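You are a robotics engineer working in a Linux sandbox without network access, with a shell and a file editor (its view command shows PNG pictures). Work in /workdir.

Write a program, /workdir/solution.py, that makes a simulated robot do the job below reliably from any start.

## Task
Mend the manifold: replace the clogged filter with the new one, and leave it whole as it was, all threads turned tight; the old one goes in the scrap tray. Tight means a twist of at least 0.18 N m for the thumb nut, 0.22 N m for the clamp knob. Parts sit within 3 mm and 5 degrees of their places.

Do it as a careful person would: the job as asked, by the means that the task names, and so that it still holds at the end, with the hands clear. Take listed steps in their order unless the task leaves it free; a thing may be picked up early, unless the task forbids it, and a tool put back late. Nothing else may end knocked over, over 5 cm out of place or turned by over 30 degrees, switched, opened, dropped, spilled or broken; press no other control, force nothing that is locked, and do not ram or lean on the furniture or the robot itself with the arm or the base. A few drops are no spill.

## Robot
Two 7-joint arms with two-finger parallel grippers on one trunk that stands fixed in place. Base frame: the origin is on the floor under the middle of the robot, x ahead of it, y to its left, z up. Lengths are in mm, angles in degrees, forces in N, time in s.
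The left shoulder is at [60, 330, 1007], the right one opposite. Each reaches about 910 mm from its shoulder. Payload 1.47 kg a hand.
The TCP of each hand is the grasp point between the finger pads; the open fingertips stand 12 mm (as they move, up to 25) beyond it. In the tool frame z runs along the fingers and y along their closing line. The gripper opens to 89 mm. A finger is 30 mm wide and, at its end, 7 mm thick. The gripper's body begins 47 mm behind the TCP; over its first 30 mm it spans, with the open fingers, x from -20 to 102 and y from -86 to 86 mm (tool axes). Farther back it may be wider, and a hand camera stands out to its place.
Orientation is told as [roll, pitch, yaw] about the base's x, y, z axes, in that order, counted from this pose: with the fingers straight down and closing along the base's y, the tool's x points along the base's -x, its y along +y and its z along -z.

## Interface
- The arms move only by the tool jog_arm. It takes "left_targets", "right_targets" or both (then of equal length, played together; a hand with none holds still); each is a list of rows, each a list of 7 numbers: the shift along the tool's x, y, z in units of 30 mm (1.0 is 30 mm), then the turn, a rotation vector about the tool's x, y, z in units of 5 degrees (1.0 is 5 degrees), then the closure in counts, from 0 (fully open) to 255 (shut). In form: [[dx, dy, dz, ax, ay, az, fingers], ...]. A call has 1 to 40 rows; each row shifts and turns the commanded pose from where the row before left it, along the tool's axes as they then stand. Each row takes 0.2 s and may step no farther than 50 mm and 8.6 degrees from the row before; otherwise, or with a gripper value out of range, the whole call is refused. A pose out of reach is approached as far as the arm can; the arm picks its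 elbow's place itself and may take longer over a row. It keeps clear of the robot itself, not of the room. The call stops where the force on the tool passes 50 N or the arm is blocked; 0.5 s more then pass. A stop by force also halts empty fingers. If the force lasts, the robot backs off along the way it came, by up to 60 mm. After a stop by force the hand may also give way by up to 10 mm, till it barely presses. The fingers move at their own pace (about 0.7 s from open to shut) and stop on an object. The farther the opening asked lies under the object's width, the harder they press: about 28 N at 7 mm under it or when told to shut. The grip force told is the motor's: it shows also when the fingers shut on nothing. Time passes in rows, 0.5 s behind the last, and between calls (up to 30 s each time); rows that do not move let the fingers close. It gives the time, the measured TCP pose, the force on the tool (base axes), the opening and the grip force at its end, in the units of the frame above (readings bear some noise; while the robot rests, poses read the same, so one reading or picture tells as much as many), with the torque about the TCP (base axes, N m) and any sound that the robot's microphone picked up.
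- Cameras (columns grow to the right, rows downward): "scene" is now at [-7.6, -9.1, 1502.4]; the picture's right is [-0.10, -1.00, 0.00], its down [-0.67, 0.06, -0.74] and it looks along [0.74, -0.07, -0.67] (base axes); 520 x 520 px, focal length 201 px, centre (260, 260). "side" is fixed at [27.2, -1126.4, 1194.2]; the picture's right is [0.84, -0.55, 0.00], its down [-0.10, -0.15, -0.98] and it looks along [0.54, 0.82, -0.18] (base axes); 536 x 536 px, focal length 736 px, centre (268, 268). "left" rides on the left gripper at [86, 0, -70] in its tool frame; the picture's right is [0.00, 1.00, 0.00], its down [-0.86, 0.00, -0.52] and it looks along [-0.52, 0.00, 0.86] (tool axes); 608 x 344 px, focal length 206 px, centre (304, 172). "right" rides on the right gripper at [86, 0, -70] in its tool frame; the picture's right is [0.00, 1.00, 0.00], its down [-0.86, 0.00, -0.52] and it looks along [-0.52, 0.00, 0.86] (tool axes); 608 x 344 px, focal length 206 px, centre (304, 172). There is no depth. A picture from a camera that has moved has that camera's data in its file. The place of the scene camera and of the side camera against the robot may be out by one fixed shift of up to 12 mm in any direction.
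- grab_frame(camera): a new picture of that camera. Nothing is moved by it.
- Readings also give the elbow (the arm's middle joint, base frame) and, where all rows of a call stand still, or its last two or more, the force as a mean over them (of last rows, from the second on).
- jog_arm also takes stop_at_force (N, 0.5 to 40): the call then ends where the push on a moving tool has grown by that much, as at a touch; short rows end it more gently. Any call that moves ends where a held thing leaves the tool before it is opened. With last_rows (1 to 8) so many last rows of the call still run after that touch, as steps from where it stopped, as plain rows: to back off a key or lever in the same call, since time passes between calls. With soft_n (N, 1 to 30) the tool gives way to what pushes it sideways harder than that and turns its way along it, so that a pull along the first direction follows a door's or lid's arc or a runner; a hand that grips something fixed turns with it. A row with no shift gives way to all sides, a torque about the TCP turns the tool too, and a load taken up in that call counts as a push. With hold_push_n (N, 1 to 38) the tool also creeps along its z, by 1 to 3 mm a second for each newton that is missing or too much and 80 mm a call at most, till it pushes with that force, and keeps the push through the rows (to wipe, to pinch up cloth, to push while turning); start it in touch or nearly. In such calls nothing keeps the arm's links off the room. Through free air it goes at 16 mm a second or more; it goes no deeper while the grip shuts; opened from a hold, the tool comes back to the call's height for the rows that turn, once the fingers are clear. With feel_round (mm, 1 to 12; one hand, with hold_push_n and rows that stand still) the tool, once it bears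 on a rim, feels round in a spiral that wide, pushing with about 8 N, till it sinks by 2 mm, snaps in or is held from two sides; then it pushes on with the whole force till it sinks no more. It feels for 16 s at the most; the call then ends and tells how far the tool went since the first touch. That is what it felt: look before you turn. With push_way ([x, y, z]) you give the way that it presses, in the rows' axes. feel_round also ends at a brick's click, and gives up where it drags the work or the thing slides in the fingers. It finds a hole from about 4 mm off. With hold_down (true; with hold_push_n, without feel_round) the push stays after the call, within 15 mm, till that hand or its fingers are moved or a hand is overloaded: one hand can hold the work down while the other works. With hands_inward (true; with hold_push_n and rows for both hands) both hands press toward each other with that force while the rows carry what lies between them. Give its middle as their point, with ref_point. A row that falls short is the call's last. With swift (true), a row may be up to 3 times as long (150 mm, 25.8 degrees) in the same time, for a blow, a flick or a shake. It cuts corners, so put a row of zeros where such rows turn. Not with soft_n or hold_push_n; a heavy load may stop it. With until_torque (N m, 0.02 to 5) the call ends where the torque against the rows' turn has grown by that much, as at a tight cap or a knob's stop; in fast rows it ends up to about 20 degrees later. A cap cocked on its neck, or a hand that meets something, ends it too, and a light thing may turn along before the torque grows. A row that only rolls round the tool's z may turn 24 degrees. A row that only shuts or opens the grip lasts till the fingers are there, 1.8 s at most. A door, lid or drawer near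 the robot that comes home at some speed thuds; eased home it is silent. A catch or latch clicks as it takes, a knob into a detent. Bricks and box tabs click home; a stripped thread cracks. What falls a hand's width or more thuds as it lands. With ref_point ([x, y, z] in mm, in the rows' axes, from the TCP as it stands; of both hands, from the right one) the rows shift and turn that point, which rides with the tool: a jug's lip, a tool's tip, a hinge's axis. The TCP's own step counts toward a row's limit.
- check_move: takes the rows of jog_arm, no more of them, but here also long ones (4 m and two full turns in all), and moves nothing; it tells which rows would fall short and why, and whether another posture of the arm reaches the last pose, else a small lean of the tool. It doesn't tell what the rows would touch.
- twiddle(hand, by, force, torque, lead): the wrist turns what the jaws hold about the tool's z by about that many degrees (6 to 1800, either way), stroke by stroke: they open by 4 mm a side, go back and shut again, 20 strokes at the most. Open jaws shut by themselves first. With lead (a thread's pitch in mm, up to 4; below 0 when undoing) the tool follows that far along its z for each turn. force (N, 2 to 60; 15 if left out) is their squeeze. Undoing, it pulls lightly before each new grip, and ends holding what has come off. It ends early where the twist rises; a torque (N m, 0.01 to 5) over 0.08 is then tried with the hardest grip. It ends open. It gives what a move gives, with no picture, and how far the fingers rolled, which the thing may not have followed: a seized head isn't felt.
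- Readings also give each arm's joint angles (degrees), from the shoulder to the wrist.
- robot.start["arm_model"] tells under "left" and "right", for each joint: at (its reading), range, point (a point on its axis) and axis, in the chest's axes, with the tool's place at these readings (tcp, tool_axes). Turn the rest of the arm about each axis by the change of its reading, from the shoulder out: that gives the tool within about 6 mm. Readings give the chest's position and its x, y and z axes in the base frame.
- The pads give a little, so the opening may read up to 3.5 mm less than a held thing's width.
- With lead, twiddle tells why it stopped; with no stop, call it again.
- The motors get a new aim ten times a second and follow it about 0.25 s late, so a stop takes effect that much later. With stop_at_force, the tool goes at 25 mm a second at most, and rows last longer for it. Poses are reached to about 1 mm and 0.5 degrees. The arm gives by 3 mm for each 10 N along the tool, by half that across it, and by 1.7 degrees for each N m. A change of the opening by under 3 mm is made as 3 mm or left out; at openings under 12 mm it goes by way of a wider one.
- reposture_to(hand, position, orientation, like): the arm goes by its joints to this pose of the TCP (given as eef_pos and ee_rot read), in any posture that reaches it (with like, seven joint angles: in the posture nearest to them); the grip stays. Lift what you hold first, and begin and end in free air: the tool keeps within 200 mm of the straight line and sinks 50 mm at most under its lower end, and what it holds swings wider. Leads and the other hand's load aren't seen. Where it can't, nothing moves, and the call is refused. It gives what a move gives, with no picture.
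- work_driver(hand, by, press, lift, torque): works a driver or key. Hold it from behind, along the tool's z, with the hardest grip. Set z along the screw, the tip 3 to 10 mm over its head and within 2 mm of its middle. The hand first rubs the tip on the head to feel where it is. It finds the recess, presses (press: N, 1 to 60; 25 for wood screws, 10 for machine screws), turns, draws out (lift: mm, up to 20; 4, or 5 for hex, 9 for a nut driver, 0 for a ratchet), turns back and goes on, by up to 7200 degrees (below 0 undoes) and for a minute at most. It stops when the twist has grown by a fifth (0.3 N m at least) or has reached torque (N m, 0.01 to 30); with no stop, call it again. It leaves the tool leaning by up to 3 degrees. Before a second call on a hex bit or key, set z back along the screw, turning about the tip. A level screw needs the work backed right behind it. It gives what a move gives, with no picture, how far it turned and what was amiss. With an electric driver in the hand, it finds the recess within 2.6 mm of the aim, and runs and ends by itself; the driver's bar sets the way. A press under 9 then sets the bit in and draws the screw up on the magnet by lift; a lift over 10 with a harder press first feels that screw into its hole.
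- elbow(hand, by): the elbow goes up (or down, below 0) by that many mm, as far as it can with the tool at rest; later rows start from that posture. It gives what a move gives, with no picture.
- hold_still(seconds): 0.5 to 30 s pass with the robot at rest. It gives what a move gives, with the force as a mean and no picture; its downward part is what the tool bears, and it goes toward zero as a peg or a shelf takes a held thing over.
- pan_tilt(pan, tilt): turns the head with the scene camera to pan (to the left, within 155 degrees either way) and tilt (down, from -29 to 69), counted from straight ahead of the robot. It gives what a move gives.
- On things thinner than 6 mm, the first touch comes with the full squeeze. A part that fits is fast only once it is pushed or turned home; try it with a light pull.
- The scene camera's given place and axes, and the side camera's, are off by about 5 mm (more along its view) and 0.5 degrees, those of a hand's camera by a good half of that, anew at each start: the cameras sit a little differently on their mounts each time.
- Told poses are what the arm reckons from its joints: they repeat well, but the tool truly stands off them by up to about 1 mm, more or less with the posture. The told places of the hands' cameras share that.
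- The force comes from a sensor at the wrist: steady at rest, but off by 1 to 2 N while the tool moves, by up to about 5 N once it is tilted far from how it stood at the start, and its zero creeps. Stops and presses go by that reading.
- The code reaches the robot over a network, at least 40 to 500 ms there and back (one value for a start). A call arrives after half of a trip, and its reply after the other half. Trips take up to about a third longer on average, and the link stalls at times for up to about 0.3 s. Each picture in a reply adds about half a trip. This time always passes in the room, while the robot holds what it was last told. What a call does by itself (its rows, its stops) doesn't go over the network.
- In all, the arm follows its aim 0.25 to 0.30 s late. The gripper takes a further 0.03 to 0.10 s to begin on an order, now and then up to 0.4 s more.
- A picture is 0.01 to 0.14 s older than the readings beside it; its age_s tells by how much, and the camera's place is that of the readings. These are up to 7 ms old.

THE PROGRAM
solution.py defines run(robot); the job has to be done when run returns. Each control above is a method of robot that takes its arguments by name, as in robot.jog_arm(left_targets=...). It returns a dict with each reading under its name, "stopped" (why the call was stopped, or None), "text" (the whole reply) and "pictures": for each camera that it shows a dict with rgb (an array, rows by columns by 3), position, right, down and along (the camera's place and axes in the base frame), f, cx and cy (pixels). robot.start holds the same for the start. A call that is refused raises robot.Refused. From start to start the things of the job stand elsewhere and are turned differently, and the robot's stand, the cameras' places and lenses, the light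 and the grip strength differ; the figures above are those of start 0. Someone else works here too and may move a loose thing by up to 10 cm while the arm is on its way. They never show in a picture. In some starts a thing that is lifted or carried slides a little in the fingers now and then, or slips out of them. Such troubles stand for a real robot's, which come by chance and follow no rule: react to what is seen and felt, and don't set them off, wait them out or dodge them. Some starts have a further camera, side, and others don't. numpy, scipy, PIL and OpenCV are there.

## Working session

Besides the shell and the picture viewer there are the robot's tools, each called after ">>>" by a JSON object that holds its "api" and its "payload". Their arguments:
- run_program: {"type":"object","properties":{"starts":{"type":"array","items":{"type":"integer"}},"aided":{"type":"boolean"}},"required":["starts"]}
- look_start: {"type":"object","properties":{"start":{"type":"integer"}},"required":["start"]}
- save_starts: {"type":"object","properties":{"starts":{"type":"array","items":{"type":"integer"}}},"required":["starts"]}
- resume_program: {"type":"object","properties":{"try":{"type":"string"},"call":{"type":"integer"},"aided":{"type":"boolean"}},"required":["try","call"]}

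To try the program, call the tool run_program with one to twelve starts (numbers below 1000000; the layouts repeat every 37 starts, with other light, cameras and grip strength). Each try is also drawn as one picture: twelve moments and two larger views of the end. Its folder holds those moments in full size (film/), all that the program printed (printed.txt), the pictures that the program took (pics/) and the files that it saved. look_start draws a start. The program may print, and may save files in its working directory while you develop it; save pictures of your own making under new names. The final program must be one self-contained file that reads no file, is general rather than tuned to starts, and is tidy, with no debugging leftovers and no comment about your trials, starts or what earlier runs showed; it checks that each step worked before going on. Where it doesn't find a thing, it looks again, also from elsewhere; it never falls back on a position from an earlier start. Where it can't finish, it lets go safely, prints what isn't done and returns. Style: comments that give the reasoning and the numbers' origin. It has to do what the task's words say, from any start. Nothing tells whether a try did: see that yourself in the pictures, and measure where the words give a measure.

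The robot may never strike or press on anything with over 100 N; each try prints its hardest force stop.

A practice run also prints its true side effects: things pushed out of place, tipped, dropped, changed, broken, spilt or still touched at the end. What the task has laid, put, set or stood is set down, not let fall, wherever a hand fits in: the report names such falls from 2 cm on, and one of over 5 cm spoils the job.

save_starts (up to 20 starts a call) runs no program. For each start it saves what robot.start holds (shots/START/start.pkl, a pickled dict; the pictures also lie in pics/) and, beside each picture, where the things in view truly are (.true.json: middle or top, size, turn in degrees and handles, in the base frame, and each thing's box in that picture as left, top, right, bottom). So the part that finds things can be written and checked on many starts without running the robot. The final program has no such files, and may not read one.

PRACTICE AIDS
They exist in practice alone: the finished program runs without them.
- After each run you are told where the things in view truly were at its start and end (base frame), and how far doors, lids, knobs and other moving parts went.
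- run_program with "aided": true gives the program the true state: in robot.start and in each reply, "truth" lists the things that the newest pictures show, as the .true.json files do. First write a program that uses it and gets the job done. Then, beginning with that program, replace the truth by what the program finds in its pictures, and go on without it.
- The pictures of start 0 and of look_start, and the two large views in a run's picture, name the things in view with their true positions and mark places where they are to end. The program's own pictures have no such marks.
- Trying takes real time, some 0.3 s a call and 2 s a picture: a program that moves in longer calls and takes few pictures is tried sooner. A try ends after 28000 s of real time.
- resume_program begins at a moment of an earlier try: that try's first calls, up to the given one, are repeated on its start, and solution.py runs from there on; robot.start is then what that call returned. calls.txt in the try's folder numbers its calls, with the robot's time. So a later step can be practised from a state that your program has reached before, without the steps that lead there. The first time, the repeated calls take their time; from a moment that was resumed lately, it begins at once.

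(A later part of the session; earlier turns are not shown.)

```bash
cd /workdir; sed -n 784,878p runs/012_start5/trace.txt | grep -v STOP | cut -c1-160; cat runs/012_start5/printed.txt | cut -c1-1500; grep -n "put_on_post" -A28 runs/012_start5/trace.txt | sed -n 1,110p | cut -c1-200
```

```text
  951.0 #546    roll(left,-26.00,-0.07,until_torque=0.08) = False err [0.00 0.00 0.00] z 878.8 yaw 45 F [0.70 -0.70 -0.10] M -0.040 w 25.6
  951.9 #547    roll(left,-25.60,-0.07,until_torque=0.08) = False err [0.00 0.00 0.00] z 878.8 yaw 45 F [0.40 0.00 -0.20] M -0.040 w 25.6
  952.8 #548    roll(left,-25.30,-0.07,until_torque=0.08) = False err [0.00 0.00 0.00] z 878.8 yaw 45 F [-1.10 0.40 0.50] M -0.040 w 25.6
  953.7 #549    roll(left,-25.20,-0.07,until_torque=0.08) = False err [0.00 0.00 0.00] z 878.7 yaw 45 F [-0.50 -1.10 -0.10] M -0.050 w 25.6
  954.6 #550    roll(left,-25.40,-0.07,until_torque=0.08) = False err [0.00 0.00 0.00] z 878.7 yaw 45 F [-0.60 0.40 0.30] M -0.040 w 25.6
  955.6 #551    roll(left,-25.30,-0.07,until_torque=0.08) = False err [0.00 0.00 0.00] z 878.7 yaw 44 F [-0.60 -0.20 0.00] M -0.060 w 25.6
  956.5 #552    roll(left,-24.80,-0.07,until_torque=0.08) = False err [0.00 0.00 0.00] z 878.6 yaw 44 F [-0.40 0.20 -0.20] M -0.080 w 25.6
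  957.4 #553    roll(left,-24.60,-0.07,until_torque=0.08) = False err [0.00 0.00 0.00] z 878.5 yaw 44 F [-0.30 0.30 -0.10] M -0.090 w 25.6
  958.4 #554    roll(left,-24.70,-0.07,until_torque=0.08) = False err [0.00 0.00 0.00] z 878.5 yaw 43 F [0.70 0.10 -0.20] M -0.120 w 25.6
  959.3 #555    roll(left,-23.90,-0.07,until_torque=0.08) = False err [0.00 0.00 0.00] z 878.5 yaw 43 F [0.10 0.20 -0.70] M -0.080 w 25.6
  960.2 #556    roll(left,-23.70,-0.07,until_torque=0.08) = False err [0.00 0.00 0.00] z 878.4 yaw 43 F [-1.00 0.20 0.50] M -0.070 w 25.6
  961.2 #557    roll(left,-23.60,-0.07,until_torque=0.08) = False err [0.00 0.00 0.00] z 878.3 yaw 41 F [0.50 -0.30 -0.20] M -0.090 w 25.6
  962.1 #558    roll(left,-22.00,-0.06,until_torque=0.08) = False err [0.00 0.00 0.00] z 878.3 yaw 41 F [-0.10 0.60 -0.50] M -0.100 w 25.6
  963.0 #559    roll(left,-21.61,-0.06,until_torque=0.08) = False err [0.00 0.00 0.00] z 878.5 yaw 41 F [-1.50 -0.70 0.00] M -0.080 w 25.6
  964.0 #560    roll(left,-21.51,-0.06,until_torque=0.08) = False err [0.00 0.00 0.00] z 878.4 yaw 39 F [2.60 -0.50 -0.40] M -0.110 w 26.0
  964.9 #561    roll(left,-20.11,-0.06,until_torque=0.08) = False err [0.00 0.00 0.00] z 878.3 yaw 39 F [-3.10 -0.50 1.40] M -0.110 w 25.2
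  965.9 #562    roll(left,-19.40,-0.05,until_torque=0.08) = False err [0.00 0.00 0.00] z 878.4 yaw 35 F [1.40 0.60 -0.20] M -0.140 w 25.2
  966.9 #563    roll(left,-16.10,-0.04,until_torque=0.08) = False err [0.00 0.00 0.00] z 878.5 yaw 34 F [0.50 0.00 -0.20] M -0.110 w 25.2
  967.9 #564    roll(left,-14.30,-0.04,until_torque=0.08) = False err [0.00 0.00 0.00] z 878.5 yaw 32 F [0.90 0.60 -0.40] M -0.120 w 25.2
  968.8 #565    roll(left,-12.80,-0.04,until_torque=0.08) = False err [0.00 0.00 0.00] z 878.4 yaw 32 F [0.50 -0.20 -0.10] M -0.150 w 25.2
  969.8 #566    roll(left,-12.50,-0.03,until_torque=0.08) = False err [0.00 0.00 0.00] z 878.4 yaw 30 F [0.10 -0.10 -0.10] M -0.180 w 25.2
  970.8 #567    roll(left,-11.10,-0.03,until_torque=0.08) = False err [0.00 0.00 0.00] z 878.5 yaw 29 F [0.70 -0.10 -0.50] M -0.140 w 25.2
  971.8 #568    roll(left,-9.70,-0.03,until_torque=0.08) = False err [0.00 0.00 0.00] z 878.5 yaw 27 F [0.60 0.10 -0.40] M -0.180 w 25.2
  972.8 #569    roll(left,-8.00,-0.02,until_torque=0.08) = False err [0.00 0.00 0.00] z 878.4 yaw 27 F [0.20 -0.30 0.20] M -0.090 w 25.2
  973.8 #570    roll(left,-7.40,-0.02,until_torque=0.08) = False err [0.00 0.00 0.00] z 878.4 yaw 26 F [0.00 0.40 0.10] M -0.100 w 25.2
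  974.8 #571    roll(left,-6.40,-0.02,until_torque=0.08) = False err [0.00 0.00 0.00] z 878.4 yaw 24 F [0.80 -0.40 -0.30] M -0.090 w 25.2
  979.5 #573    roll(left,265.10) = True err [0.10 -0.50 0.50] z 878.9 yaw 289 F [0.10 -0.30 -0.30] M 0.000 w 38.4
  980.6 #574    go(left,([640.41 50.76 880.19],289.30,0)) = True err [-0.51 -0.76 0.01] z 880.2 yaw 289 F [0.20 0.10 -0.40] M 0.000 w 38.4
  982.3 #575    grip(left,thumb nut,[640.41 50.76 853.34]) = True err [0.49 -0.26 -0.09] z 880.1 yaw 289 F [1.80 -0.40 -0.40] M 0.040 w 25.6
  983.2 #576    roll(left,-270.00,-0.75,until_torque=0.08) = False err [0.00 0.00 0.00] z 880.0 yaw -70 F [-0.80 0.70 0.40] M 0.050 w 25.2
  986.8 #578    roll(left,359.80) = True err [-0.20 -0.50 0.30] z 880.3 yaw 289 F [0.10 -0.30 -0.50] M 0.010 w 38.4
  987.9 #579    go(left,([640.41 50.76 880.17],289.30,0)) = True err [0.19 -0.66 0.13] z 880.3 yaw 289 F [0.20 -0.20 -0.40] M 0.010 w 38.4
  989.6 #580    grip(left,thumb nut,[640.41 50.76 853.33]) = True err [0.29 0.44 0.43] z 880.6 yaw 289 F [-1.60 2.40 -0.30] M 0.010 w 26.0
  990.5 #581    roll(left,-270.00,-0.75,until_torque=0.08) = False err [0.00 0.00 0.00] z 880.6 yaw 0 F [1.80 0.70 0.10] M -0.090 w 25.2
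  992.6 #583    roll(left,288.90) = True err [-0.90 -0.80 0.10] z 880.7 yaw 289 F [0.20 -0.10 -0.50] M 0.010 w 38.4
  993.9 #584    go(left,([640.41 50.76 880.17],289.30,0)) = True err [-0.51 -0.56 -0.87] z 879.3 yaw 289 F [-0.10 -0.20 -0.30] M 0.010 w 38.4
  995.8 #585    grip(left,thumb nut,[640.41 50.76 853.33]) = True err [-0.61 0.44 -0.67] z 879.5 yaw 289 F [-3.50 3.40 0.00] M -0.030 w 25.2
  996.7 #586    roll(left,-270.00,-0.75,until_torque=0.08) = False err [0.00 0.00 0.00] z 879.3 yaw -0 F [2.00 0.10 -0.30] M -0.150 w 25.2
  998.8 #588    roll(left,289.50) = True err [0.00 0.00 0.00] z 879.3 yaw 289 F [-0.20 -0.10 -0.30] M 0.000 w 37.6
  999.9 #589    go(left,([640.41 50.76 880.17],289.30,0)) = True err [0.19 0.44 0.43] z 880.6 yaw 289 F [0.00 -0.10 -0.40] M 0.010 w 37.6
 1001.0 #590    grip(left,thumb nut,[640.41 50.76 853.33]) = True err [0.49 0.54 0.33] z 880.5 yaw 289 F [-0.10 0.10 0.00] M -0.010 w 25.2
 1002.0 #591    roll(left,-270.00,-0.75,until_torque=0.08) = False err [0.00 0.00 0.00] z 880.5 yaw -0 F [-0.30 0.40 -0.20] M -0.170 w 25.2
 1004.1 #593    roll(left,289.60) = True err [0.10 0.20 0.00] z 880.5 yaw 289 F [0.00 -0.10 0.10] M 0.020 w 37.6
 1005.2 #594    go(left,([640.41 50.76 880.17],289.30,0)) = True err [0.49 0.44 0.43] z 880.6 yaw 289 F [0.00 -0.10 0.10] M 0.010 w 37.6
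 1006.3 #595    grip(left,thumb nut,[640.41 50.76 853.33]) = True err [0.49 0.44 0.43] z 880.6 yaw 289 F [0.10 0.00 0.10] M 0.050 w 25.2
 1007.3 #596    roll(left,-270.00,-0.75,until_torque=0.08) = False err [0.00 0.00 0.00] z 880.6 yaw -1 F [0.60 0.30 -0.40] M -0.160 w 25.2
 1009.4 #598    roll(left,290.20) = True err [0.00 -0.10 0.00] z 880.6 yaw 289 F [0.00 0.00 -0.10] M 0.010 w 37.6
 1011.3 #599    go(left,([640.41 50.76 880.17],289.30,0)) = True err [1.49 0.84 0.43] z 880.6 yaw 289 F [-0.10 -0.10 -0.60] M 0.010 w 37.6
 1013.1 #600    grip(left,thumb nut,[640.41 50.76 853.33]) = True err [1.49 0.64 0.53] z 880.7 yaw 289 F [0.00 0.00 -0.30] M 0.010 w 25.2
 1014.1 #601    roll(left,-270.00,-0.75,until_torque=0.08) = False err [0.00 0.00 0.00] z 880.7 yaw -1 F [0.20 -0.30 -0.40] M -0.130 w 25.2
 1017.0 #603    roll(left,290.30) = True err [-0.90 -1.10 -0.40] z 880.3 yaw 289 F [0.50 -0.50 -0.10] M 0.010 w 37.6
 1018.9 #604    go(left,([640.41 50.76 880.17],289.30,0)) = True err [1.69 -0.46 0.23] z 880.4 yaw 289 F [0.10 -0.40 -0.30] M 0.010 w 37.6
 1020.6 #605    grip(left,thumb nut,[640.41 50.76 853.33]) = True err [1.69 0.34 0.13] z 880.3 yaw 289 F [1.70 1.70 -0.30] M -0.060 w 25.2
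 1021.5 #606    roll(left,-270.00,-0.75,until_torque=0.08) = False err [0.00 0.00 0.00] z 880.3 yaw -1 F [1.70 1.00 -0.20] M -0.190 w 25.2
 1024.4 #608    roll(left,289.90) = True err [-1.70 -1.60 -0.10] z 880.2 yaw 289 F [0.10 -0.30 -0.20] M 0.010 w 37.6
 1025.5 #609    go(left,([640.41 50.76 880.17],289.30,0)) = True err [0.19 -2.46 -0.97] z 879.2 yaw 289 F [-0.10 -0.30 -0.40] M 0.020 w 37.6
 1027.4 #610    grip(left,thumb nut,[640.41 50.76 853.33]) = True err [0.39 0.44 0.03] z 880.2 yaw 289 F [-2.30 4.60 0.80] M -0.090 w 25.2
 1028.4 #611    roll(left,-270.00,-0.75,until_torque=0.08) = False err [0.00 0.00 0.00] z 880.1 yaw -2 F [0.80 0.60 0.00] M -0.250 w 25.2
 1028.4 #611   ! screw_tight(left,thumb nut) Trouble the thumb nut does not come tight
 1028.4 #611  ! put_on_post(left) Trouble the thumb nut does not come tight
 1028.4 #611 ! bring(thumb nut,fn,fn) Trouble the thumb nut does not come tight
Not done: the thumb nut does not come tight
t 1028.4 calls 611 views 53 cpu 7
409:  515.9 #286  > put_on_post(left)
410-  517.6 #287   go(left,([713.41 -43.26 893.87],150.25,10)) = True err [0.39 0.06 0.53] z 894.4 yaw 150 F [0.20 -0.10 -0.50] M 0.000 w 27.6
411-  519.7 #288   go(left,([637.90 51.97 967.09],154.30,10)) = True err [0.60 0.73 0.11] z 967.2 yaw 154 F [0.00 0.10 -0.20] M -0.010 w 27.6
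412-  519.7 #288   > check_grip(left)
413-  519.7 #289      TRUTH new filter [640.0, 50.0, 933.0] tilt 0
414-  519.7 #289    view33 left
415-  519.7 #289   < check_grip = view33 
416-  521.2 #290   go(left,([637.90 51.97 962.09],154.30,10)) = True err [-0.20 -0.07 0.01] z 962.1 yaw 154 F [-0.10 0.20 -0.40] M -0.020 w 27.6
417-  537.8 #292      STOP stopped in row 36 (left hand): the force on the tool changed by as much as was asked; the commanded pose now lies on the row's line, as far along as the tool got []
418-  537.8 #292   go(left,([637.90 51.97 849.09],154.30,10),pace=1.50,touch=5,bound=True) = False err [0.00 0.00 0.00] z 852.2 yaw 154 F [1.30 -0.20 0.70] M 0.030 w 27.6
419-  537.8 #292   > let_go(left,78.30)
420-  541.5 #294    go(left,([636.70 52.40 930.50],154.12,9.90),pace=10) = True err [-0.90 0.70 -0.20] z 930.3 yaw 154 F [0.00 -0.20 -0.10] M 0.010 w 41.6
421-  541.5 #295     TRUTH filter core [639.0, 50.0, 818.0] tilt 0
422-  541.5 #295     TRUTH new filter [639.0, 50.0, 818.0] tilt 0
423-  541.5 #295   view34 left
424-  541.5 #295     match view34 new filter 0.73 at [640.41 50.76 788.31] axis [0.00 0.00 1.00] moved [0.00 0.00 0.98]
425:  541.5 #295  < put_on_post = True 
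426-  541.5 #295 > bring(end disc,fn,fn)
427-  541.5 #295  > pick(end disc,((left,0),(left,10),(left,20),(left,30),(left,40)))
428-  541.5 #295   > sight(left,end disc)
429-  543.0 #296    go(left,([636.70 52.40 935.05],154.12,9.90)) = True err [0.00 0.10 0.05] z 935.1 yaw 154 F [0.30 -0.20 -0.10] M 0.000 w 41.6
430-  544.9 #297    go(left,([526.05 150.15 935.05],158.89,10)) = True err [-0.75 -0.15 -0.35] z 934.7 yaw 159 F [0.30 -0.50 -0.10] M 0.010 w 41.6
431-  546.3 #298    go(left,([526.05 150.15 890.05],158.89,10)) = True err [-0.65 0.45 -0.15] z 889.9 yaw 159 F [0.00 -0.30 0.00] M 0.010 w 41.6
432-  546.3 #299    view35 left
433-  546.3 #299      match view35 clamp knob 0.89 at [580.87 190.52 739.33] axis [0.00 0.00 1.00] moved [0.66 -0.66 0.00]
434-  546.3 #299      match view35 fiber washer 0.88 at [581.41 -91.74 739.33] axis [0.00 0.00 1.00] moved [-0.29 -1.93 0.00]
435-  546.3 #299      match view35 thumb nut 0.81 at [571.37 270.73 739.33] axis [0.00 0.00 1.00] moved [0.54 -0.06 0.00]
436-  546.3 #299      match view35 end disc 0.84 at [550.70 140.60 739.33] axis [0.00 0.00 1.00] moved [0.35 -0.17 0.00]
437-  550.2 #301   go(left,([550.70 140.60 781.33],203.89,0)) = True err [0.40 -0.40 -0.13] z 781.2 yaw 204 F [0.20 0.10 -0.10] M 0.000 w 51.6
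438-  550.2 #302   view36 left
439-  550.2 #302     match view36 end disc 0.73 at [549.76 141.01 739.33] axis [0.00 0.00 1.00] moved [-0.94 0.42 0.00]
440-  551.7 #303   go(left,([550.70 140.60 796.33],203.89,0)) = True err [0.30 -0.60 0.57] z 796.9 yaw 204 F [0.00 -0.30 -0.20] M 0.000 w 51.6
441-  554.7 #304   go(left,([550.70 140.60 796.33],278.89,0)) = True err [0.50 -0.10 0.07] z 796.4 yaw 279 F [0.20 -0.30 -0.10] M 0.000 w 51.6
442-  555.8 #305   go(left,([550.70 140.60 781.33],278.89,0)) = True err [-0.40 -0.40 0.17] z 781.5 yaw 279 F [0.10 -0.20 0.30] M 0.000 w 51.6
443-  555.8 #306   view37 left
444-  555.8 #306     match view37 end disc 0.94 at [550.53 140.70 739.33] axis [0.00 0.00 1.00] moved [-0.17 0.10 0.00]
445-  557.2 #307   go(left,([550.39 141.25 777.87],278.94,0)) = True err [0.01 -0.05 0.23] z 778.1 yaw 279 F [0.20 -0.10 -0.30] M 0.010 w 51.6
446-  559.0 #308   go(left,([550.39 141.25 766.37],278.94,0),pace=3,touch=6) = True err [0.41 0.05 0.13] z 766.5 yaw 279 F [0.10 -0.10 0.00] M 0.010 w 51.6
447-  560.1 #309   go(left,([550.39 141.25 764.37],278.94,0)) = True err [0.01 0.05 -0.17] z 764.2 yaw 279 F [0.20 -0.30 -0.20] M 0.010 w 51.6
448-  561.2 #310   grip(left,end disc,[550.39 141.25 739.33]) = True err [0.31 0.15 0.23] z 764.6 yaw 279 F [-0.10 -0.40 1.20] M 0.020 w 32.0
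449-  561.2 #311   view38 left
450-  563.3 #312   go(left,([550.39 141.25 779.37],278.94,0),pace=5) = True err [-0.09 -0.65 0.23] z 779.6 yaw 279 F [0.00 0.10 -0.40] M 0.000 w 32.0
451-  563.3 #312  < pick = left 
452:  563.3 #312  > put_on_post(left)
453-  565.4 #313   go(left,([550.39 141.25 944.37],278.94,0)) = True err [-0.59 0.75 0.13] z 944.5 yaw 279 F [0.20 -0.20 -0.30] M 0.010 w 32.0
454-  569.7 #314   go(left,([640.54 50.70 944.37],154.30,0)) = True err [-0.54 -0.30 0.83] z 945.2 yaw 154 F [0.30 -0.10 -0.10] M 0.020 w 32.0
455-  570.9 #315   go(left,([640.54 50.70 927.60],154.30,0)) = True err [-0.64 -0.30 0.20] z 927.8 yaw 154 F [0.00 0.00 0.10] M 0.000 w 32.0
456-  570.9 #315   > check_grip(left)
457-  570.9 #316      TRUTH end disc [639.0, 50.0, 906.0] tilt 0
458-  570.9 #316    view39 left
459-  570.9 #316   < check_grip = view39 
460-  572.3 #317   go(left,([640.54 50.70 922.60],154.30,0)) = True err [-0.74 0.70 0.30] z 922.9 yaw 154 F [0.30 -0.20 0.00] M 0.010 w 32.0
461-  584.9 #319      STOP stopped in row 15 (left hand): the force on the tool changed by as much as was asked; the commanded pose now lies on the row's line, as far along as the tool got []
462-  584.9 #319   go(left,([640.54 50.70 869.60],154.30,0),pace=1.00,touch=5,bound=True) = False err [0.00 0.00 0.00] z 872.7 yaw 154 F [0.00 -0.20 0.40] M 0.010 w 32.0
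463-  584.9 #319   > let_go(left,54.57)
464-  588.1 #321    go(left,([640.90 51.10 927.27],154.30,0.20),pace=10) = True err [-0.10 0.20 0.23] z 927.5 yaw 154 F [0.20 -0.10 0.20] M 0.010 w 46.0
465-  588.1 #322     TRUTH end disc [640.0, 50.0, 851.0] tilt 0
466-  588.1 #322   view40 left
467-  588.1 #322     match view40 end disc 0.79 at [640.41 50.76 846.94] axis [0.00 0.00 1.00] moved [0.00 0.00 -0.38]
468:  588.1 #322  < put_on_post = True 
469-  588.1 #322 > bring(thumb nut,fn,fn)
470-  588.1 #322  > pick(thumb nut,((left,0),(left,10),(left,20),(left,30),(left,40)))
471-  588.1 #322   > sight(left,thumb nut)
472-  589.6 #323    go(left,([640.90 51.10 937.55],154.30,0.20)) = True err [-0.20 0.20 -0.05] z 937.5 yaw 154 F [0.10 -0.40 -0.20] M -0.010 w 46.0
473-  592.0 #324    go(left,([545.49 273.73 937.55],173.39,10)) = True err [-0.19 -0.03 -0.35] z 937.2 yaw 173 F [0.40 -0.10 -0.20] M 0.010 w 46.0
474-  593.3 #325    go(left,([545.49 273.73 892.55],173.39,10)) = True err [0.31 -0.13 0.15] z 892.7 yaw 173 F [0.00 -0.30 -0.40] M 0.020 w 46.0
475-  593.3 #326    view41 left
476-  593.3 #326      match view41 clamp knob 0.63 at [580.70 190.85 739.33] axis [0.00 0.00 1.00] moved [-0.16 0.33 0.00]
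477-  593.3 #326      match view41 clogged filter 0.88 at [664.12 422.94 743.33] axis [0.00 0.00 1.00] moved [0.41 3.11 0.00]
478-  593.3 #326      match view41 thumb nut 0.98 at [571.54 270.90 739.33] axis [0.00 0.00 1.00] moved [0.17 0.17 0.00]
479-  598.1 #328   go(left,([571.54 270.90 786.33],83.41,0)) = True err [-0.14 -0.30 -0.03] z 786.3 yaw 83 F [0.20 -0.30 -0.30] M 0.010 w 46.0
480-  598.1 #329   view42 left
481-  598.1 #329     match view42 thumb nut 0.91 at [570.52 270.90 739.33] axis [0.00 0.00 1.00] moved [-1.02 0.00 0.00]
482-  599.6 #330   go(left,([571.54 270.90 801.33],83.41,0)) = True err [0.36 0.10 -0.03] z 801.3 yaw 83 F [0.20 0.00 -0.20] M 0.020 w 46.0
483-  603.1 #331   go(left,([571.54 270.90 801.33],173.41,0)) = True err [-0.04 -0.00 -0.13] z 801.2 yaw 173 F [0.20 -0.30 0.00] M 0.020 w 46.0
484-  604.3 #332   go(left,([571.54 270.90 786.33],173.41,0)) = True err [-0.04 0.10 0.07] z 786.4 yaw 173 F [0.20 0.20 -0.10] M -0.010 w 46.0
485-  604.3 #333   view43 left
486-  604.3 #333     match view43 thumb nut 0.97 at [569.82 271.01 739.33] axis [0.00 0.00 1.00] moved [-1.73 0.11 0.00]
487-  605.7 #334   go(left,([570.49 270.93 783.17],173.40,0)) = True err [0.01 -0.23 0.33] z 783.5 yaw 173 F [0.10 0.30 0.30] M 0.000 w 46.0
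488-  607.9 #335   go(left,([570.49 270.93 768.17],173.40,0),pace=3,touch=6) = True err [-0.29 0.17 -0.47] z 767.7 yaw 173 F [0.20 -0.10 -0.30] M 0.020 w 46.0
489-  609.0 #336   go(left,([570.49 270.93 766.17],173.40,0)) = True err [0.21 0.27 0.03] z 766.2 yaw 173 F [0.10 0.10 0.00] M 0.000 w 46.0
490-  610.7 #337   grip(left,thumb nut,[570.49 270.93 739.33]) = True err [0.11 0.17 0.03] z 766.2 yaw 173 F [0.30 0.00 -0.20] M 0.000 w 25.2
491-  610.7 #338     TRUTH thumb nut [571.0, 270.0, 746.0] tilt 0
492-  610.7 #338   view44 left
493-  612.5 #339   go(left,([570.49 270.93 781.17],173.40,0),pace=5) = True err [0.01 -0.13 0.13] z 781.3 yaw 173 F [0.10 -0.10 -0.60] M 0.000 w 25.2
494-  612.5 #339  < pick = left 
495:  612.5 #339  > put_on_post(left)
496-  614.6 #340   go(left,([570.49 270.93 946.17],173.40,0)) = True err [-0.49 -0.23 0.03] z 946.2 yaw 173 F [0.00 -0.50 -0.50] M 0.000 w 25.2
497-  619.0 #341   go(left,([640.40 50.80 946.17],289.30,0)) = True err [0.10 -0.60 -0.87] z 945.3 yaw 289 F [-0.20 -0.50 -0.30] M 0.030 w 25.2
498-  620.1 #342   go(left,([640.40 50.80 929.20],289.30,0)) = True err [-0.50 0.10 -0.00] z 929.2 yaw 289 F [0.20 0.30 -0.30] M 0.010 w 25.2
499-  620.1 #342   > check_grip(left)
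500-  620.1 #343      TRUTH thumb nut [639.0, 50.0, 905.0] tilt 0
501-  620.1 #343    view45 left
502-  620.1 #343   < check_grip = view45 
503-  621.6 #344   go(left,([640.40 50.80 924.20],289.30,0)) = True err [-0.20 -0.90 -0.20] z 924.0 yaw 289 F [-0.20 0.10 -0.30] M 0.010 w 25.2
504-  629.7 #345      STOP stopped in row 37 (left hand): the force on the tool changed by as much as was asked; the commanded pose now lies on the row's line, as far along as the tool got []
505-  629.7 #345   go(left,([640.40 50.80 883.20],289.30,0),pace=1.00,touch=5,bound=True) = False err [0.00 0.00 0.00] z 889.2 yaw 289 F [0.10 0.10 0.20] M 0.020 w 25.2
506-  630.8 #346   go(left,([640.60 51.10 891.70],289.00,0.10),bound=True) = True err [0.10 0.00 -2.50] z 889.2 yaw 289 F [-0.20 1.90 -4.20] M -0.010 w 25.2
507-  632.0 #347   go(left,([640.40 50.80 891.70],289.30,0)) = True err [0.50 -0.00 0.40] z 892.1 yaw 289 F [0.30 0.90 -0.60] M -0.010 w 25.2
508-  634.1 #348      STOP stopped in row 7 (left hand): the force on the tool changed by as much as was asked; the commanded pose now lies on the row's line, as far along as the tool got []
509-  634.1 #348   go(left,([640.40 50.80 883.20],289.30,0),pace=1.00,touch=5,bound=True) = False err [0.00 0.00 0.00] z 889.1 yaw 289 F [-0.30 0.50 0.40] M 0.000 w 25.2
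510-  635.2 #349   go(left,([640.60 50.80 891.60],289.40,0.20),bound=True) = True err [-0.10 -0.20 0.00] z 891.6 yaw 289 F [0.00 0.10 -0.60] M 0.020 w 25.2
511-  636.3 #350   go(left,([641.20 50.80 891.60],289.30,0)) = True err [-0.70 -0.10 -0.10] z 891.5 yaw 289 F [0.00 0.10 -0.80] M 0.020 w 25.2
512-  638.3 #351      STOP stopped in row 6 (left hand): the force on the tool changed by as much as was asked; the commanded pose now lies on the row's line, as far along as the tool got []
513-  638.3 #351   go(left,([641.20 50.80 883.20],289.30,0),pace=1.00,touch=5,bound=True) = False err [0.00 0.00 0.00] z 889.3 yaw 289 F [-0.40 0.50 0.10] M 0.010 w 25.2
514-  639.5 #352   go(left,([640.90 50.80 891.80],289.40,-0.30),bound=True) = True err [0.10 -0.40 0.10] z 891.9 yaw 289 F [-0.10 0.00 -0.90] M 0.000 w 25.2
515-  640.6 #353   go(left,([640.80 51.50 891.80],289.30,0)) = True err [0.40 -0.60 -0.30] z 891.5 yaw 289 F [-0.10 -0.30 -0.80] M 0.020 w 25.2
516-  642.8 #354      STOP stopped in row 8 (left hand): the force on the tool changed by as much as was asked; the commanded pose now lies on the row's line, as far along as the tool got []
517-  642.8 #354   go(left,([640.80 51.50 883.20],289.30,0),pace=1.00,touch=5,bound=True) = False err [0.00 0.00 0.00] z 889.3 yaw 289 F [-0.40 -0.20 0.50] M 0.010 w 25.2
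518-  643.9 #355   go(left,([641.10 51.10 891.80],289.40,0.20),bound=True) = True err [-0.10 -0.10 0.00] z 891.8 yaw 289 F [-0.30 -0.10 -0.80] M 0.010 w 25.2
```

```bash
cd /workdir; sed -n 519,713p runs/012_start5/trace.txt | grep -v STOP | grep "touch=5" | awk '{print $3,$4,$5,$12,$13,$14,$15,$16,$17,$18,$19,$20}' | cut -c1-110 | tail -40; sed -n 700,713p runs/012_start5/trace.txt | cut -c1-170;  grep -n "unscrew" -A12 runs/012_start5/trace.txt | cut -c1-170 | tail -70
```

```text
go(left,([640.00 51.50 883.20],289.30,0),pace=1.00,touch=5,bound=True) z 889.2 yaw 289 F [0.10 -0.30 0.40] M
go(left,([639.60 50.80 883.20],289.30,0),pace=1.00,touch=5,bound=True) z 889.1 yaw 289 F [1.00 0.10 0.30] M
go(left,([640.00 50.11 883.20],289.30,0),pace=1.00,touch=5,bound=True) z 889.1 yaw 289 F [3.60 0.40 -0.30] M
go(left,([640.80 50.11 883.20],289.30,0),pace=1.00,touch=5,bound=True) z 889.1 yaw 289 F [1.60 2.10 0.10] M
go(left,([642.00 50.80 883.20],289.30,0),pace=1.00,touch=5,bound=True) z 889.2 yaw 289 F [-1.50 2.00 1.10] M
go(left,([641.78 51.60 883.20],289.30,0),pace=1.00,touch=5,bound=True) z 889.4 yaw 289 F [-3.50 2.70 1.80] M
go(left,([641.20 52.19 883.20],289.30,0),pace=1.00,touch=5,bound=True) z 889.4 yaw 289 F [-2.60 0.60 1.00] M
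go(left,([640.40 52.40 883.20],289.30,0),pace=1.00,touch=5,bound=True) z 889.4 yaw 289 F [-2.10 -2.30 0.10] M
go(left,([639.60 52.19 883.20],289.30,0),pace=1.00,touch=5,bound=True) z 889.5 yaw 289 F [0.50 -3.10 -1.00] M
go(left,([639.01 51.60 883.20],289.30,0),pace=1.00,touch=5,bound=True) z 889.5 yaw 289 F [3.40 -3.20 -0.80] M
go(left,([638.80 50.80 883.20],289.30,0),pace=1.00,touch=5,bound=True) z 889.5 yaw 290 F [5.30 -3.20 -1.10] M
go(left,([639.01 50.00 883.20],289.30,0),pace=1.00,touch=5,bound=True) z 890.5 yaw 289 F [1.10 -0.80 -1.00] M
go(left,([639.60 49.42 883.20],289.30,0),pace=1.00,touch=5,bound=True) z 893.7 yaw 289 F [0.70 1.40 0.50] M
go(left,([640.40 49.20 883.20],289.30,0),pace=1.00,touch=5,bound=True) z 893.8 yaw 289 F [0.60 1.00 -0.30] M
go(left,([641.20 49.42 883.20],289.30,0),pace=1.00,touch=5,bound=True) z 893.7 yaw 289 F [0.00 0.80 -0.20] M
go(left,([641.78 50.00 883.20],289.30,0),pace=1.00,touch=5,bound=True) z 893.8 yaw 289 F [-0.20 0.70 -0.20] M
go(left,([642.80 50.80 883.20],289.30,0),pace=1.00,touch=5,bound=True) z 893.9 yaw 289 F [-0.50 0.60 -0.60] M
go(left,([642.65 51.63 883.20],289.30,0),pace=1.00,touch=5,bound=True) z 893.7 yaw 289 F [0.10 -0.30 0.40] M
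go(left,([642.24 52.35 883.20],289.30,0),pace=1.00,touch=5,bound=True) z 893.8 yaw 289 F [0.20 -0.50 0.40] M
go(left,([641.60 52.88 883.20],289.30,0),pace=1.00,touch=5,bound=True) z 889.2 yaw 289 F [0.30 -1.00 0.30] M
go(left,([640.81 53.17 883.20],289.30,0),pace=1.00,touch=5,bound=True) z 889.3 yaw 289 F [-1.80 -2.90 0.00] M
go(left,([639.98 53.17 883.20],289.30,0),pace=1.00,touch=5,bound=True) z 889.5 yaw 290 F [-1.30 -3.00 -0.40] M
go(left,([639.20 52.88 883.20],289.30,0),pace=1.00,touch=5,bound=True) z 889.6 yaw 289 F [0.00 -1.80 -0.40] M
go(left,([638.56 52.35 883.20],289.30,0),pace=1.00,touch=5,bound=True) z 889.2 yaw 289 F [3.40 -0.30 0.00] M
go(left,([638.14 51.63 883.20],289.30,0),pace=1.00,touch=5,bound=True) z 889.2 yaw 289 F [6.30 -0.30 -1.20] M
go(left,([638.00 50.80 883.20],289.30,0),pace=1.00,touch=5,bound=True) z 891.4 yaw 289 F [1.40 0.20 0.00] M
go(left,([638.14 49.98 883.20],289.30,0),pace=1.00,touch=5,bound=True) z 893.8 yaw 289 F [1.00 0.50 0.20] M
go(left,([638.56 49.26 883.20],289.30,0),pace=1.00,touch=5,bound=True) z 893.6 yaw 289 F [1.50 1.90 0.00] M
go(left,([639.20 48.73 883.20],289.30,0),pace=1.00,touch=5,bound=True) z 893.7 yaw 289 F [1.90 2.10 0.00] M
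go(left,([639.98 48.44 883.20],289.30,0),pace=1.00,touch=5,bound=True) z 893.5 yaw 289 F [0.80 1.30 0.20] M
go(left,([640.81 48.44 883.20],289.30,0),pace=1.00,touch=5,bound=True) z 893.9 yaw 290 F [-1.10 2.90 0.30] M
go(left,([641.60 48.73 883.20],289.30,0),pace=1.00,touch=5,bound=True) z 893.6 yaw 289 F [-1.40 3.40 0.20] M
go(left,([642.24 49.26 883.20],289.30,0),pace=1.00,touch=5,bound=True) z 893.6 yaw 289 F [-0.20 1.70 -0.30] M
go(left,([642.65 49.98 883.20],289.30,0),pace=1.00,touch=5,bound=True) z 893.6 yaw 290 F [-1.60 1.90 0.70] M
go(left,([640.33 51.01 883.70],289.30,0),pace=1.00,touch=5,bound=True) z 886.2 yaw 289 F [-1.50 0.50 5.20] M
  830.7 #481   view51 left
  832.5 #482   go(left,([570.91 269.45 781.17],173.24,0),pace=5) = True err [0.39 -0.65 0.03] z 781.2 yaw 173 F [0.50 -0.10 -0.70] M 0.000 w 25.2
  832.5 #482  < pick = left 
  832.5 #482  > put_on_post(left)
  834.6 #483   go(left,([570.91 269.45 946.17],173.24,0)) = True err [0.39 0.55 0.43] z 946.6 yaw 173 F [0.20 -0.50 -0.60] M 0.010 w 25.2
  838.8 #484   go(left,([640.33 51.01 946.17],289.30,0)) = True err [-0.53 0.99 0.33] z 946.5 yaw 289 F [0.20 -0.30 -0.50] M 0.010 w 25.2
  839.9 #485   go(left,([640.33 51.01 929.70],289.30,0)) = True err [-0.93 -0.71 0.60] z 930.3 yaw 289 F [0.40 -0.20 -0.50] M 0.000 w 25.2
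  839.9 #485   > check_grip(left)
  839.9 #486      TRUTH thumb nut [639.0, 49.0, 909.0] tilt 0
  839.9 #486    view52 left
  839.9 #486   < check_grip = view52 
  841.4 #487   go(left,([640.33 51.01 924.70],289.30,0)) = True err [0.27 0.59 0.30] z 925.0 yaw 289 F [0.20 -0.30 -0.70] M 0.000 w 25.2
  851.5 #489   go(left,([640.33 51.01 883.70],289.30,0),pace=1.00,touch=5,bound=True) = True err [0.37 0.09 2.50] z 886.2 yaw 289 F [-1.50 0.50 5.20] M 0.010 w 25.2
  851.5 #489   > screw_tight(left,thumb nut)
73:   87.1 #48    > unscrew(left,clamp knob)
74-   88.3 #49     go(left,([640.41 50.76 915.39],19.30,0)) = True err [0.09 -0.16 -0.29] z 915.1 yaw 19 F [0.10 0.50 0.20] M 0.010 w 52.0
75-   90.1 #50     grip(left,clamp knob,[640.41 50.76 881.33]) = True err [0.09 0.14 0.11] z 915.5 yaw 19 F [0.50 0.60 0.10] M 0.020 w 37.6
76-   93.5 #51     roll(left,270,0.75) = True err [0.09 -0.06 0.26] z 916.4 yaw 289 F [-0.10 -0.10 0.00] M 0.040 w 37.6
77-   94.6 #52     go(left,([640.41 50.76 918.64],289.30,0),bound=True) = True err [0.09 -0.06 -2.24] z 916.4 yaw 289 F [0.80 -0.40 -4.50] M 0.040 w 37.6
78-   95.7 #53     go(left,([640.41 50.76 916.14],289.30,0),bound=True) = True err [0.09 -0.06 0.26] z 916.4 yaw 289 F [-0.80 0.30 -1.60] M 0.050 w 37.6
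79-  100.2 #55     roll(left,-270) = True err [-0.11 0.24 0.26] z 916.4 yaw 19 F [0.00 0.40 -0.20] M 0.010 w 49.2
80-  101.3 #56     go(left,([640.41 50.76 916.14],19.30,0)) = True err [-0.21 0.04 0.16] z 916.3 yaw 19 F [-0.20 0.40 -0.20] M 0.000 w 49.2
81-  103.2 #57     grip(left,clamp knob,[640.41 50.76 882.08]) = True err [-0.11 -0.26 0.26] z 916.4 yaw 19 F [0.10 0.10 -0.20] M 0.020 w 38.0
82-  106.6 #58     roll(left,270,0.75) = True err [0.19 0.34 0.41] z 917.3 yaw 289 F [-1.80 0.40 -0.60] M 0.050 w 38.0
83-  107.7 #59     go(left,([640.41 50.76 919.39],289.30,0),bound=True) = True err [0.19 0.34 -2.09] z 917.3 yaw 289 F [-0.50 -0.10 -7.20] M 0.050 w 38.0
84-  108.8 #60     go(left,([640.41 50.76 916.89],289.30,0),bound=True) = True err [0.19 0.34 0.41] z 917.3 yaw 289 F [-3.00 0.90 -0.50] M 0.040 w 38.0
85-  113.3 #62     roll(left,-270) = True err [-0.11 -0.06 0.21] z 917.1 yaw 19 F [-0.10 0.10 -0.30] M 0.000 w 49.2
--
126:  196.6 #108   < unscrew = True 
127-  196.6 #109     TRUTH clamp knob [640.0, 49.0, 903.0] tilt 0
128-  196.6 #109   view11 left
129-  198.6 #110   go(left,([640.33 51.01 937.80],289.30,0),pace=4,touch=15) = True err [-0.13 -0.01 1.20] z 939.0 yaw 289 F [0.20 0.50 -0.40] M 0.010 w 38.0
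130-  198.6 #110  < take_off = left 
131-  198.6 #110  > park(left,((left,0),(left,10),(left,20),(left,30),(left,40)))
132-  198.6 #110   > free_spot(left,((left,0),(left,10),(left,20),(left,30),(left,40)))
133-  198.6 #110   < free_spot = [580.41 190.76 739.33] 
134-  198.6 #110   > hover(left,[580.41 190.76 739.33])
135-  199.8 #111    go(left,([640.33 51.01 954.80],289.30,0)) = True err [0.37 0.39 -0.10] z 954.7 yaw 289 F [0.10 -0.10 -0.50] M 0.000 w 38.0
136-  201.8 #112    go(left,([580.35 191.01 954.80],285.02,0)) = True err [-0.05 0.19 0.40] z 955.2 yaw 285 F [0.30 0.00 -0.80] M 0.010 w 38.0
137-  203.7 #113    go(left,([580.35 191.01 804.80],285.02,0)) = True err [0.55 0.29 -0.30] z 804.5 yaw 285 F [0.30 0.00 -0.50] M 0.000 w 38.0
138-  203.7 #113   < hover = True 
--
230:  288.2 #161   > unscrew(left,thumb nut)
231-  289.4 #162    go(left,([640.41 50.76 880.17],19.30,0)) = True err [0.19 -0.26 0.23] z 880.4 yaw 19 F [-0.10 0.20 -0.70] M 0.010 w 40.4
232-  291.0 #163    grip(left,thumb nut,[640.41 50.76 853.33]) = True err [0.09 0.14 0.23] z 880.4 yaw 19 F [-0.50 0.50 -0.20] M 0.000 w 25.6
233-  295.2 #164    roll(left,270,0.75) = True err [0.09 0.24 0.48] z 881.4 yaw 289 F [-0.70 0.10 -0.90] M 0.020 w 25.6
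234-  296.3 #165    go(left,([640.41 50.76 883.42],289.30,0),bound=True) = True err [0.09 0.24 -2.02] z 881.4 yaw 289 F [1.90 -0.70 -7.60] M -0.010 w 25.6
235-  297.4 #166    go(left,([640.41 50.76 880.92],289.30,0),bound=True) = True err [0.09 0.24 0.48] z 881.4 yaw 289 F [-1.40 0.40 -2.70] M -0.020 w 25.6
236-  302.7 #168    roll(left,-270) = True err [-0.21 0.54 0.78] z 881.7 yaw 19 F [0.10 0.30 -0.30] M 0.010 w 37.6
237-  303.9 #169    go(left,([640.41 50.76 880.92],19.30,0)) = True err [-0.21 0.34 0.78] z 881.7 yaw 19 F [0.10 0.40 -0.40] M 0.020 w 37.6
238-  305.7 #170    grip(left,thumb nut,[640.41 50.76 854.08]) = True err [-0.11 -0.06 0.88] z 881.8 yaw 19 F [-0.70 1.10 0.60] M 0.010 w 25.6
239-  309.1 #171    roll(left,270,0.75) = True err [0.09 0.34 0.83] z 882.5 yaw 289 F [-0.30 0.40 -0.60] M 0.030 w 25.6
240-  310.2 #172    go(left,([640.41 50.76 884.17],289.30,0),bound=True) = True err [0.09 0.34 -1.67] z 882.5 yaw 289 F [1.80 -0.40 -5.60] M 0.010 w 25.6
241-  311.3 #173    go(left,([640.41 50.76 881.67],289.30,0),bound=True) = True err [0.09 0.34 0.83] z 882.5 yaw 289 F [-1.00 0.60 -0.80] M 0.010 w 25.6
242-  315.8 #175    roll(left,-270) = True err [0.29 -0.06 1.03] z 882.7 yaw 19 F [0.00 0.20 -0.50] M 0.000 w 37.6
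--
283:  402.1 #221   < unscrew = True 
284-  402.1 #222     TRUTH end disc [640.0, 50.0, 851.0] tilt 0
285-  402.1 #222     TRUTH thumb nut [640.0, 50.0, 868.0] tilt 0
286-  402.1 #222   view20 left
287-  405.5 #223   go(left,([640.48 50.57 930.00],289.30,0),pace=4,touch=15) = True err [0.02 0.43 1.10] z 931.1 yaw 289 F [0.40 0.10 -0.40] M -0.010 w 25.2
288-  405.5 #223  < take_off = left 
289-  405.5 #223  > park(left,((left,0),(left,10),(left,20),(left,30),(left,40)))
290-  405.5 #223   > free_spot(left,((left,0),(left,10),(left,20),(left,30),(left,40)))
291-  405.5 #223   < free_spot = [570.41 270.76 739.33] 
292-  405.5 #223   > hover(left,[570.41 270.76 739.33])
293-  406.8 #224    go(left,([640.48 50.57 947.00],289.30,0)) = True err [-0.38 -0.27 0.40] z 947.4 yaw 289 F [-0.10 0.20 -0.30] M 0.010 w 25.2
294-  409.1 #225    go(left,([570.49 270.58 947.00],293.38,0)) = True err [-0.19 0.72 0.30] z 947.3 yaw 293 F [0.10 0.30 -0.70] M 0.010 w 25.2
295-  411.0 #226    go(left,([570.49 270.58 797.00],293.38,0)) = True err [0.21 0.12 0.50] z 797.5 yaw 293 F [0.20 0.00 -0.60] M 0.020 w 25.2
```

```bash
cd /workdir; cat dev/sv.py; cat dev/sheet.py; cat > dev/held.py <<'E'
import pickle,sys,numpy as np,cv2
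ims=[]
for run in sys.argv[1:]:
    V=pickle.load(open(f'runs/{run}/views.pkl','rb'))
    for i,v in enumerate(V):
        if v['held']:
            n,foot,lean=v['held']
            t=[t for t in v['truth'] or [] if t['name']==n or (n=='clogged filter' and 'filter' in t['name'] and 'new' not in t['name'] and 'bowl' not in t['name'] and 'core' not in t['name'])]
            rel=(np.array(t[0].get('centre',t[0].get('top')))-v['p']).round(1) if t else None
            print(run,i,n,v['stack'][-1],lean,rel,t and t[0].get('tilt'))
            im=cv2.resize(v['pic']['rgb'][120:330,224:384],None,fx=1.2,fy=1.2,interpolation=cv2.INTER_CUBIC).copy()
            cv2.putText(im,f'{i}',(2,14),0,0.5,(255,255,0),1)
            ims.append(im)
while len(ims)%8: ims.append(ims[0]*0)
cv2.imwrite('dev/m.png',np.vstack([np.hstack(ims[k:k+8]) for k in range(0,len(ims),8)])[...,::-1])
E
python3 dev/held.py 012_start5
```

```text
import numpy as np, cv2, pickle, time, sys
exec(open('/workdir/src/a_head.py').read()+open('/workdir/src/b_vision.py').read())
np.set_printoptions(precision=2,suppress=True,linewidth=170)
def fingertip(w): return 12+np.sqrt(55**2-(w/2-8.9)**2)-42.04
class H: pass
def mk(e,opening=6.5,err=np.zeros(6)):
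    h=H(); h.p,h.R=e['p'],e['R']; pic=e['pic']; h.opening=opening; h.camera_error=err
    h.camera_at=np.array([86,0,-70.]); h.camera_axes=Rotation.from_matrix(np.array([[0,-.856,-.517],[1,0,0],[0,-.517,.856]])).as_matrix()
    return View(pic,h)
import cv2,numpy as np,sys
# usage: sheet.py cols scale [crop x0,y0,x1,y1|-] files...
cols=int(sys.argv[1]); sc=float(sys.argv[2]); crop=sys.argv[3]; fs=sys.argv[4:]
ims=[]
for f in fs:
    im=cv2.imread(f)
    if crop!='-':
        x0,y0,x1,y1=map(int,crop.split(',')); im=im[y0:y1,x0:x1]
    im=cv2.resize(im,None,fx=sc,fy=sc,interpolation=cv2.INTER_CUBIC)
    cv2.putText(im,'/'.join(f.split('/')[-2:])[-34:],(3,14),0,0.45,(0,255,255),1)
    ims.append(im)
H=max(i.shape[0] for i in ims); W=max(i.shape[1] for i in ims)
ims=[cv2.copyMakeBorder(i,0,H-i.shape[0],0,W-i.shape[1],0) for i in ims]
while len(ims)%cols: ims.append(np.zeros_like(ims[0]))
cv2.imwrite('/workdir/dev/m.png',np.vstack([np.hstack(ims[i:i+cols]) for i in range(0,len(ims),cols)]))
012_start5 11 clamp knob take_off:clamp knob 0 [ -0.5  -2.  -22.5] 0
012_start5 12 clamp knob check_grip: 0 [  0.1  -1.3 -22.5] 0
012_start5 14 fiber washer take_off:fiber washer 0 [ -0.6  -0.5 -23.1] 0
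012_start5 15 fiber washer check_grip: 0 [ -0.4  -0.5 -22.8] 0
012_start5 17 filter bowl take_off:filter bowl 0 [ -0.5  -1.  -36.8] 0
012_start5 18 filter bowl check_grip: 0 [  0.6  -1.5 -36.7] 0
012_start5 20 thumb nut take_off:thumb nut 0 [ -0.6  -0.6 -22. ] 0
012_start5 21 thumb nut check_grip: 0 [ -0.7  -0.7 -22.5] 0
012_start5 23 end disc take_off:end disc 0 [ -0.8  -0.8 -22.2] 0
012_start5 24 end disc check_grip: 0 [ -0.2  -0.5 -21.9] 0
012_start5 26 clogged filter take_off:clogged filter 0 [ -0.3  -1.4 -34.5] 0
012_start5 27 clogged filter check_grip: 0 [  0.1  -0.5 -34.4] 0
012_start5 32 new filter pick:new filter 10 [  1.5  -1.9 -34.1] 0
012_start5 33 new filter check_grip: 10 [  1.5  -2.7 -34.2] 0
012_start5 38 end disc pick:end disc 0 [ -0.7  -1.4 -21.6] 0
012_start5 39 end disc check_grip: 0 [ -0.9  -0.4 -21.8] 0
012_start5 44 thumb nut pick:thumb nut 0 [  0.4  -1.1 -20.2] 0
012_start5 45 thumb nut check_grip: 0 [ -0.9  -0.9 -24.2] 0
012_start5 46 thumb nut check_grip: 0 [  0.7  -2.7 -25.9] 1
012_start5 51 thumb nut pick:thumb nut 0 [ -0.3  -1.7 -20.7] 0
012_start5 52 thumb nut check_grip: 0 [ -0.4  -1.3 -21.3] 0
```

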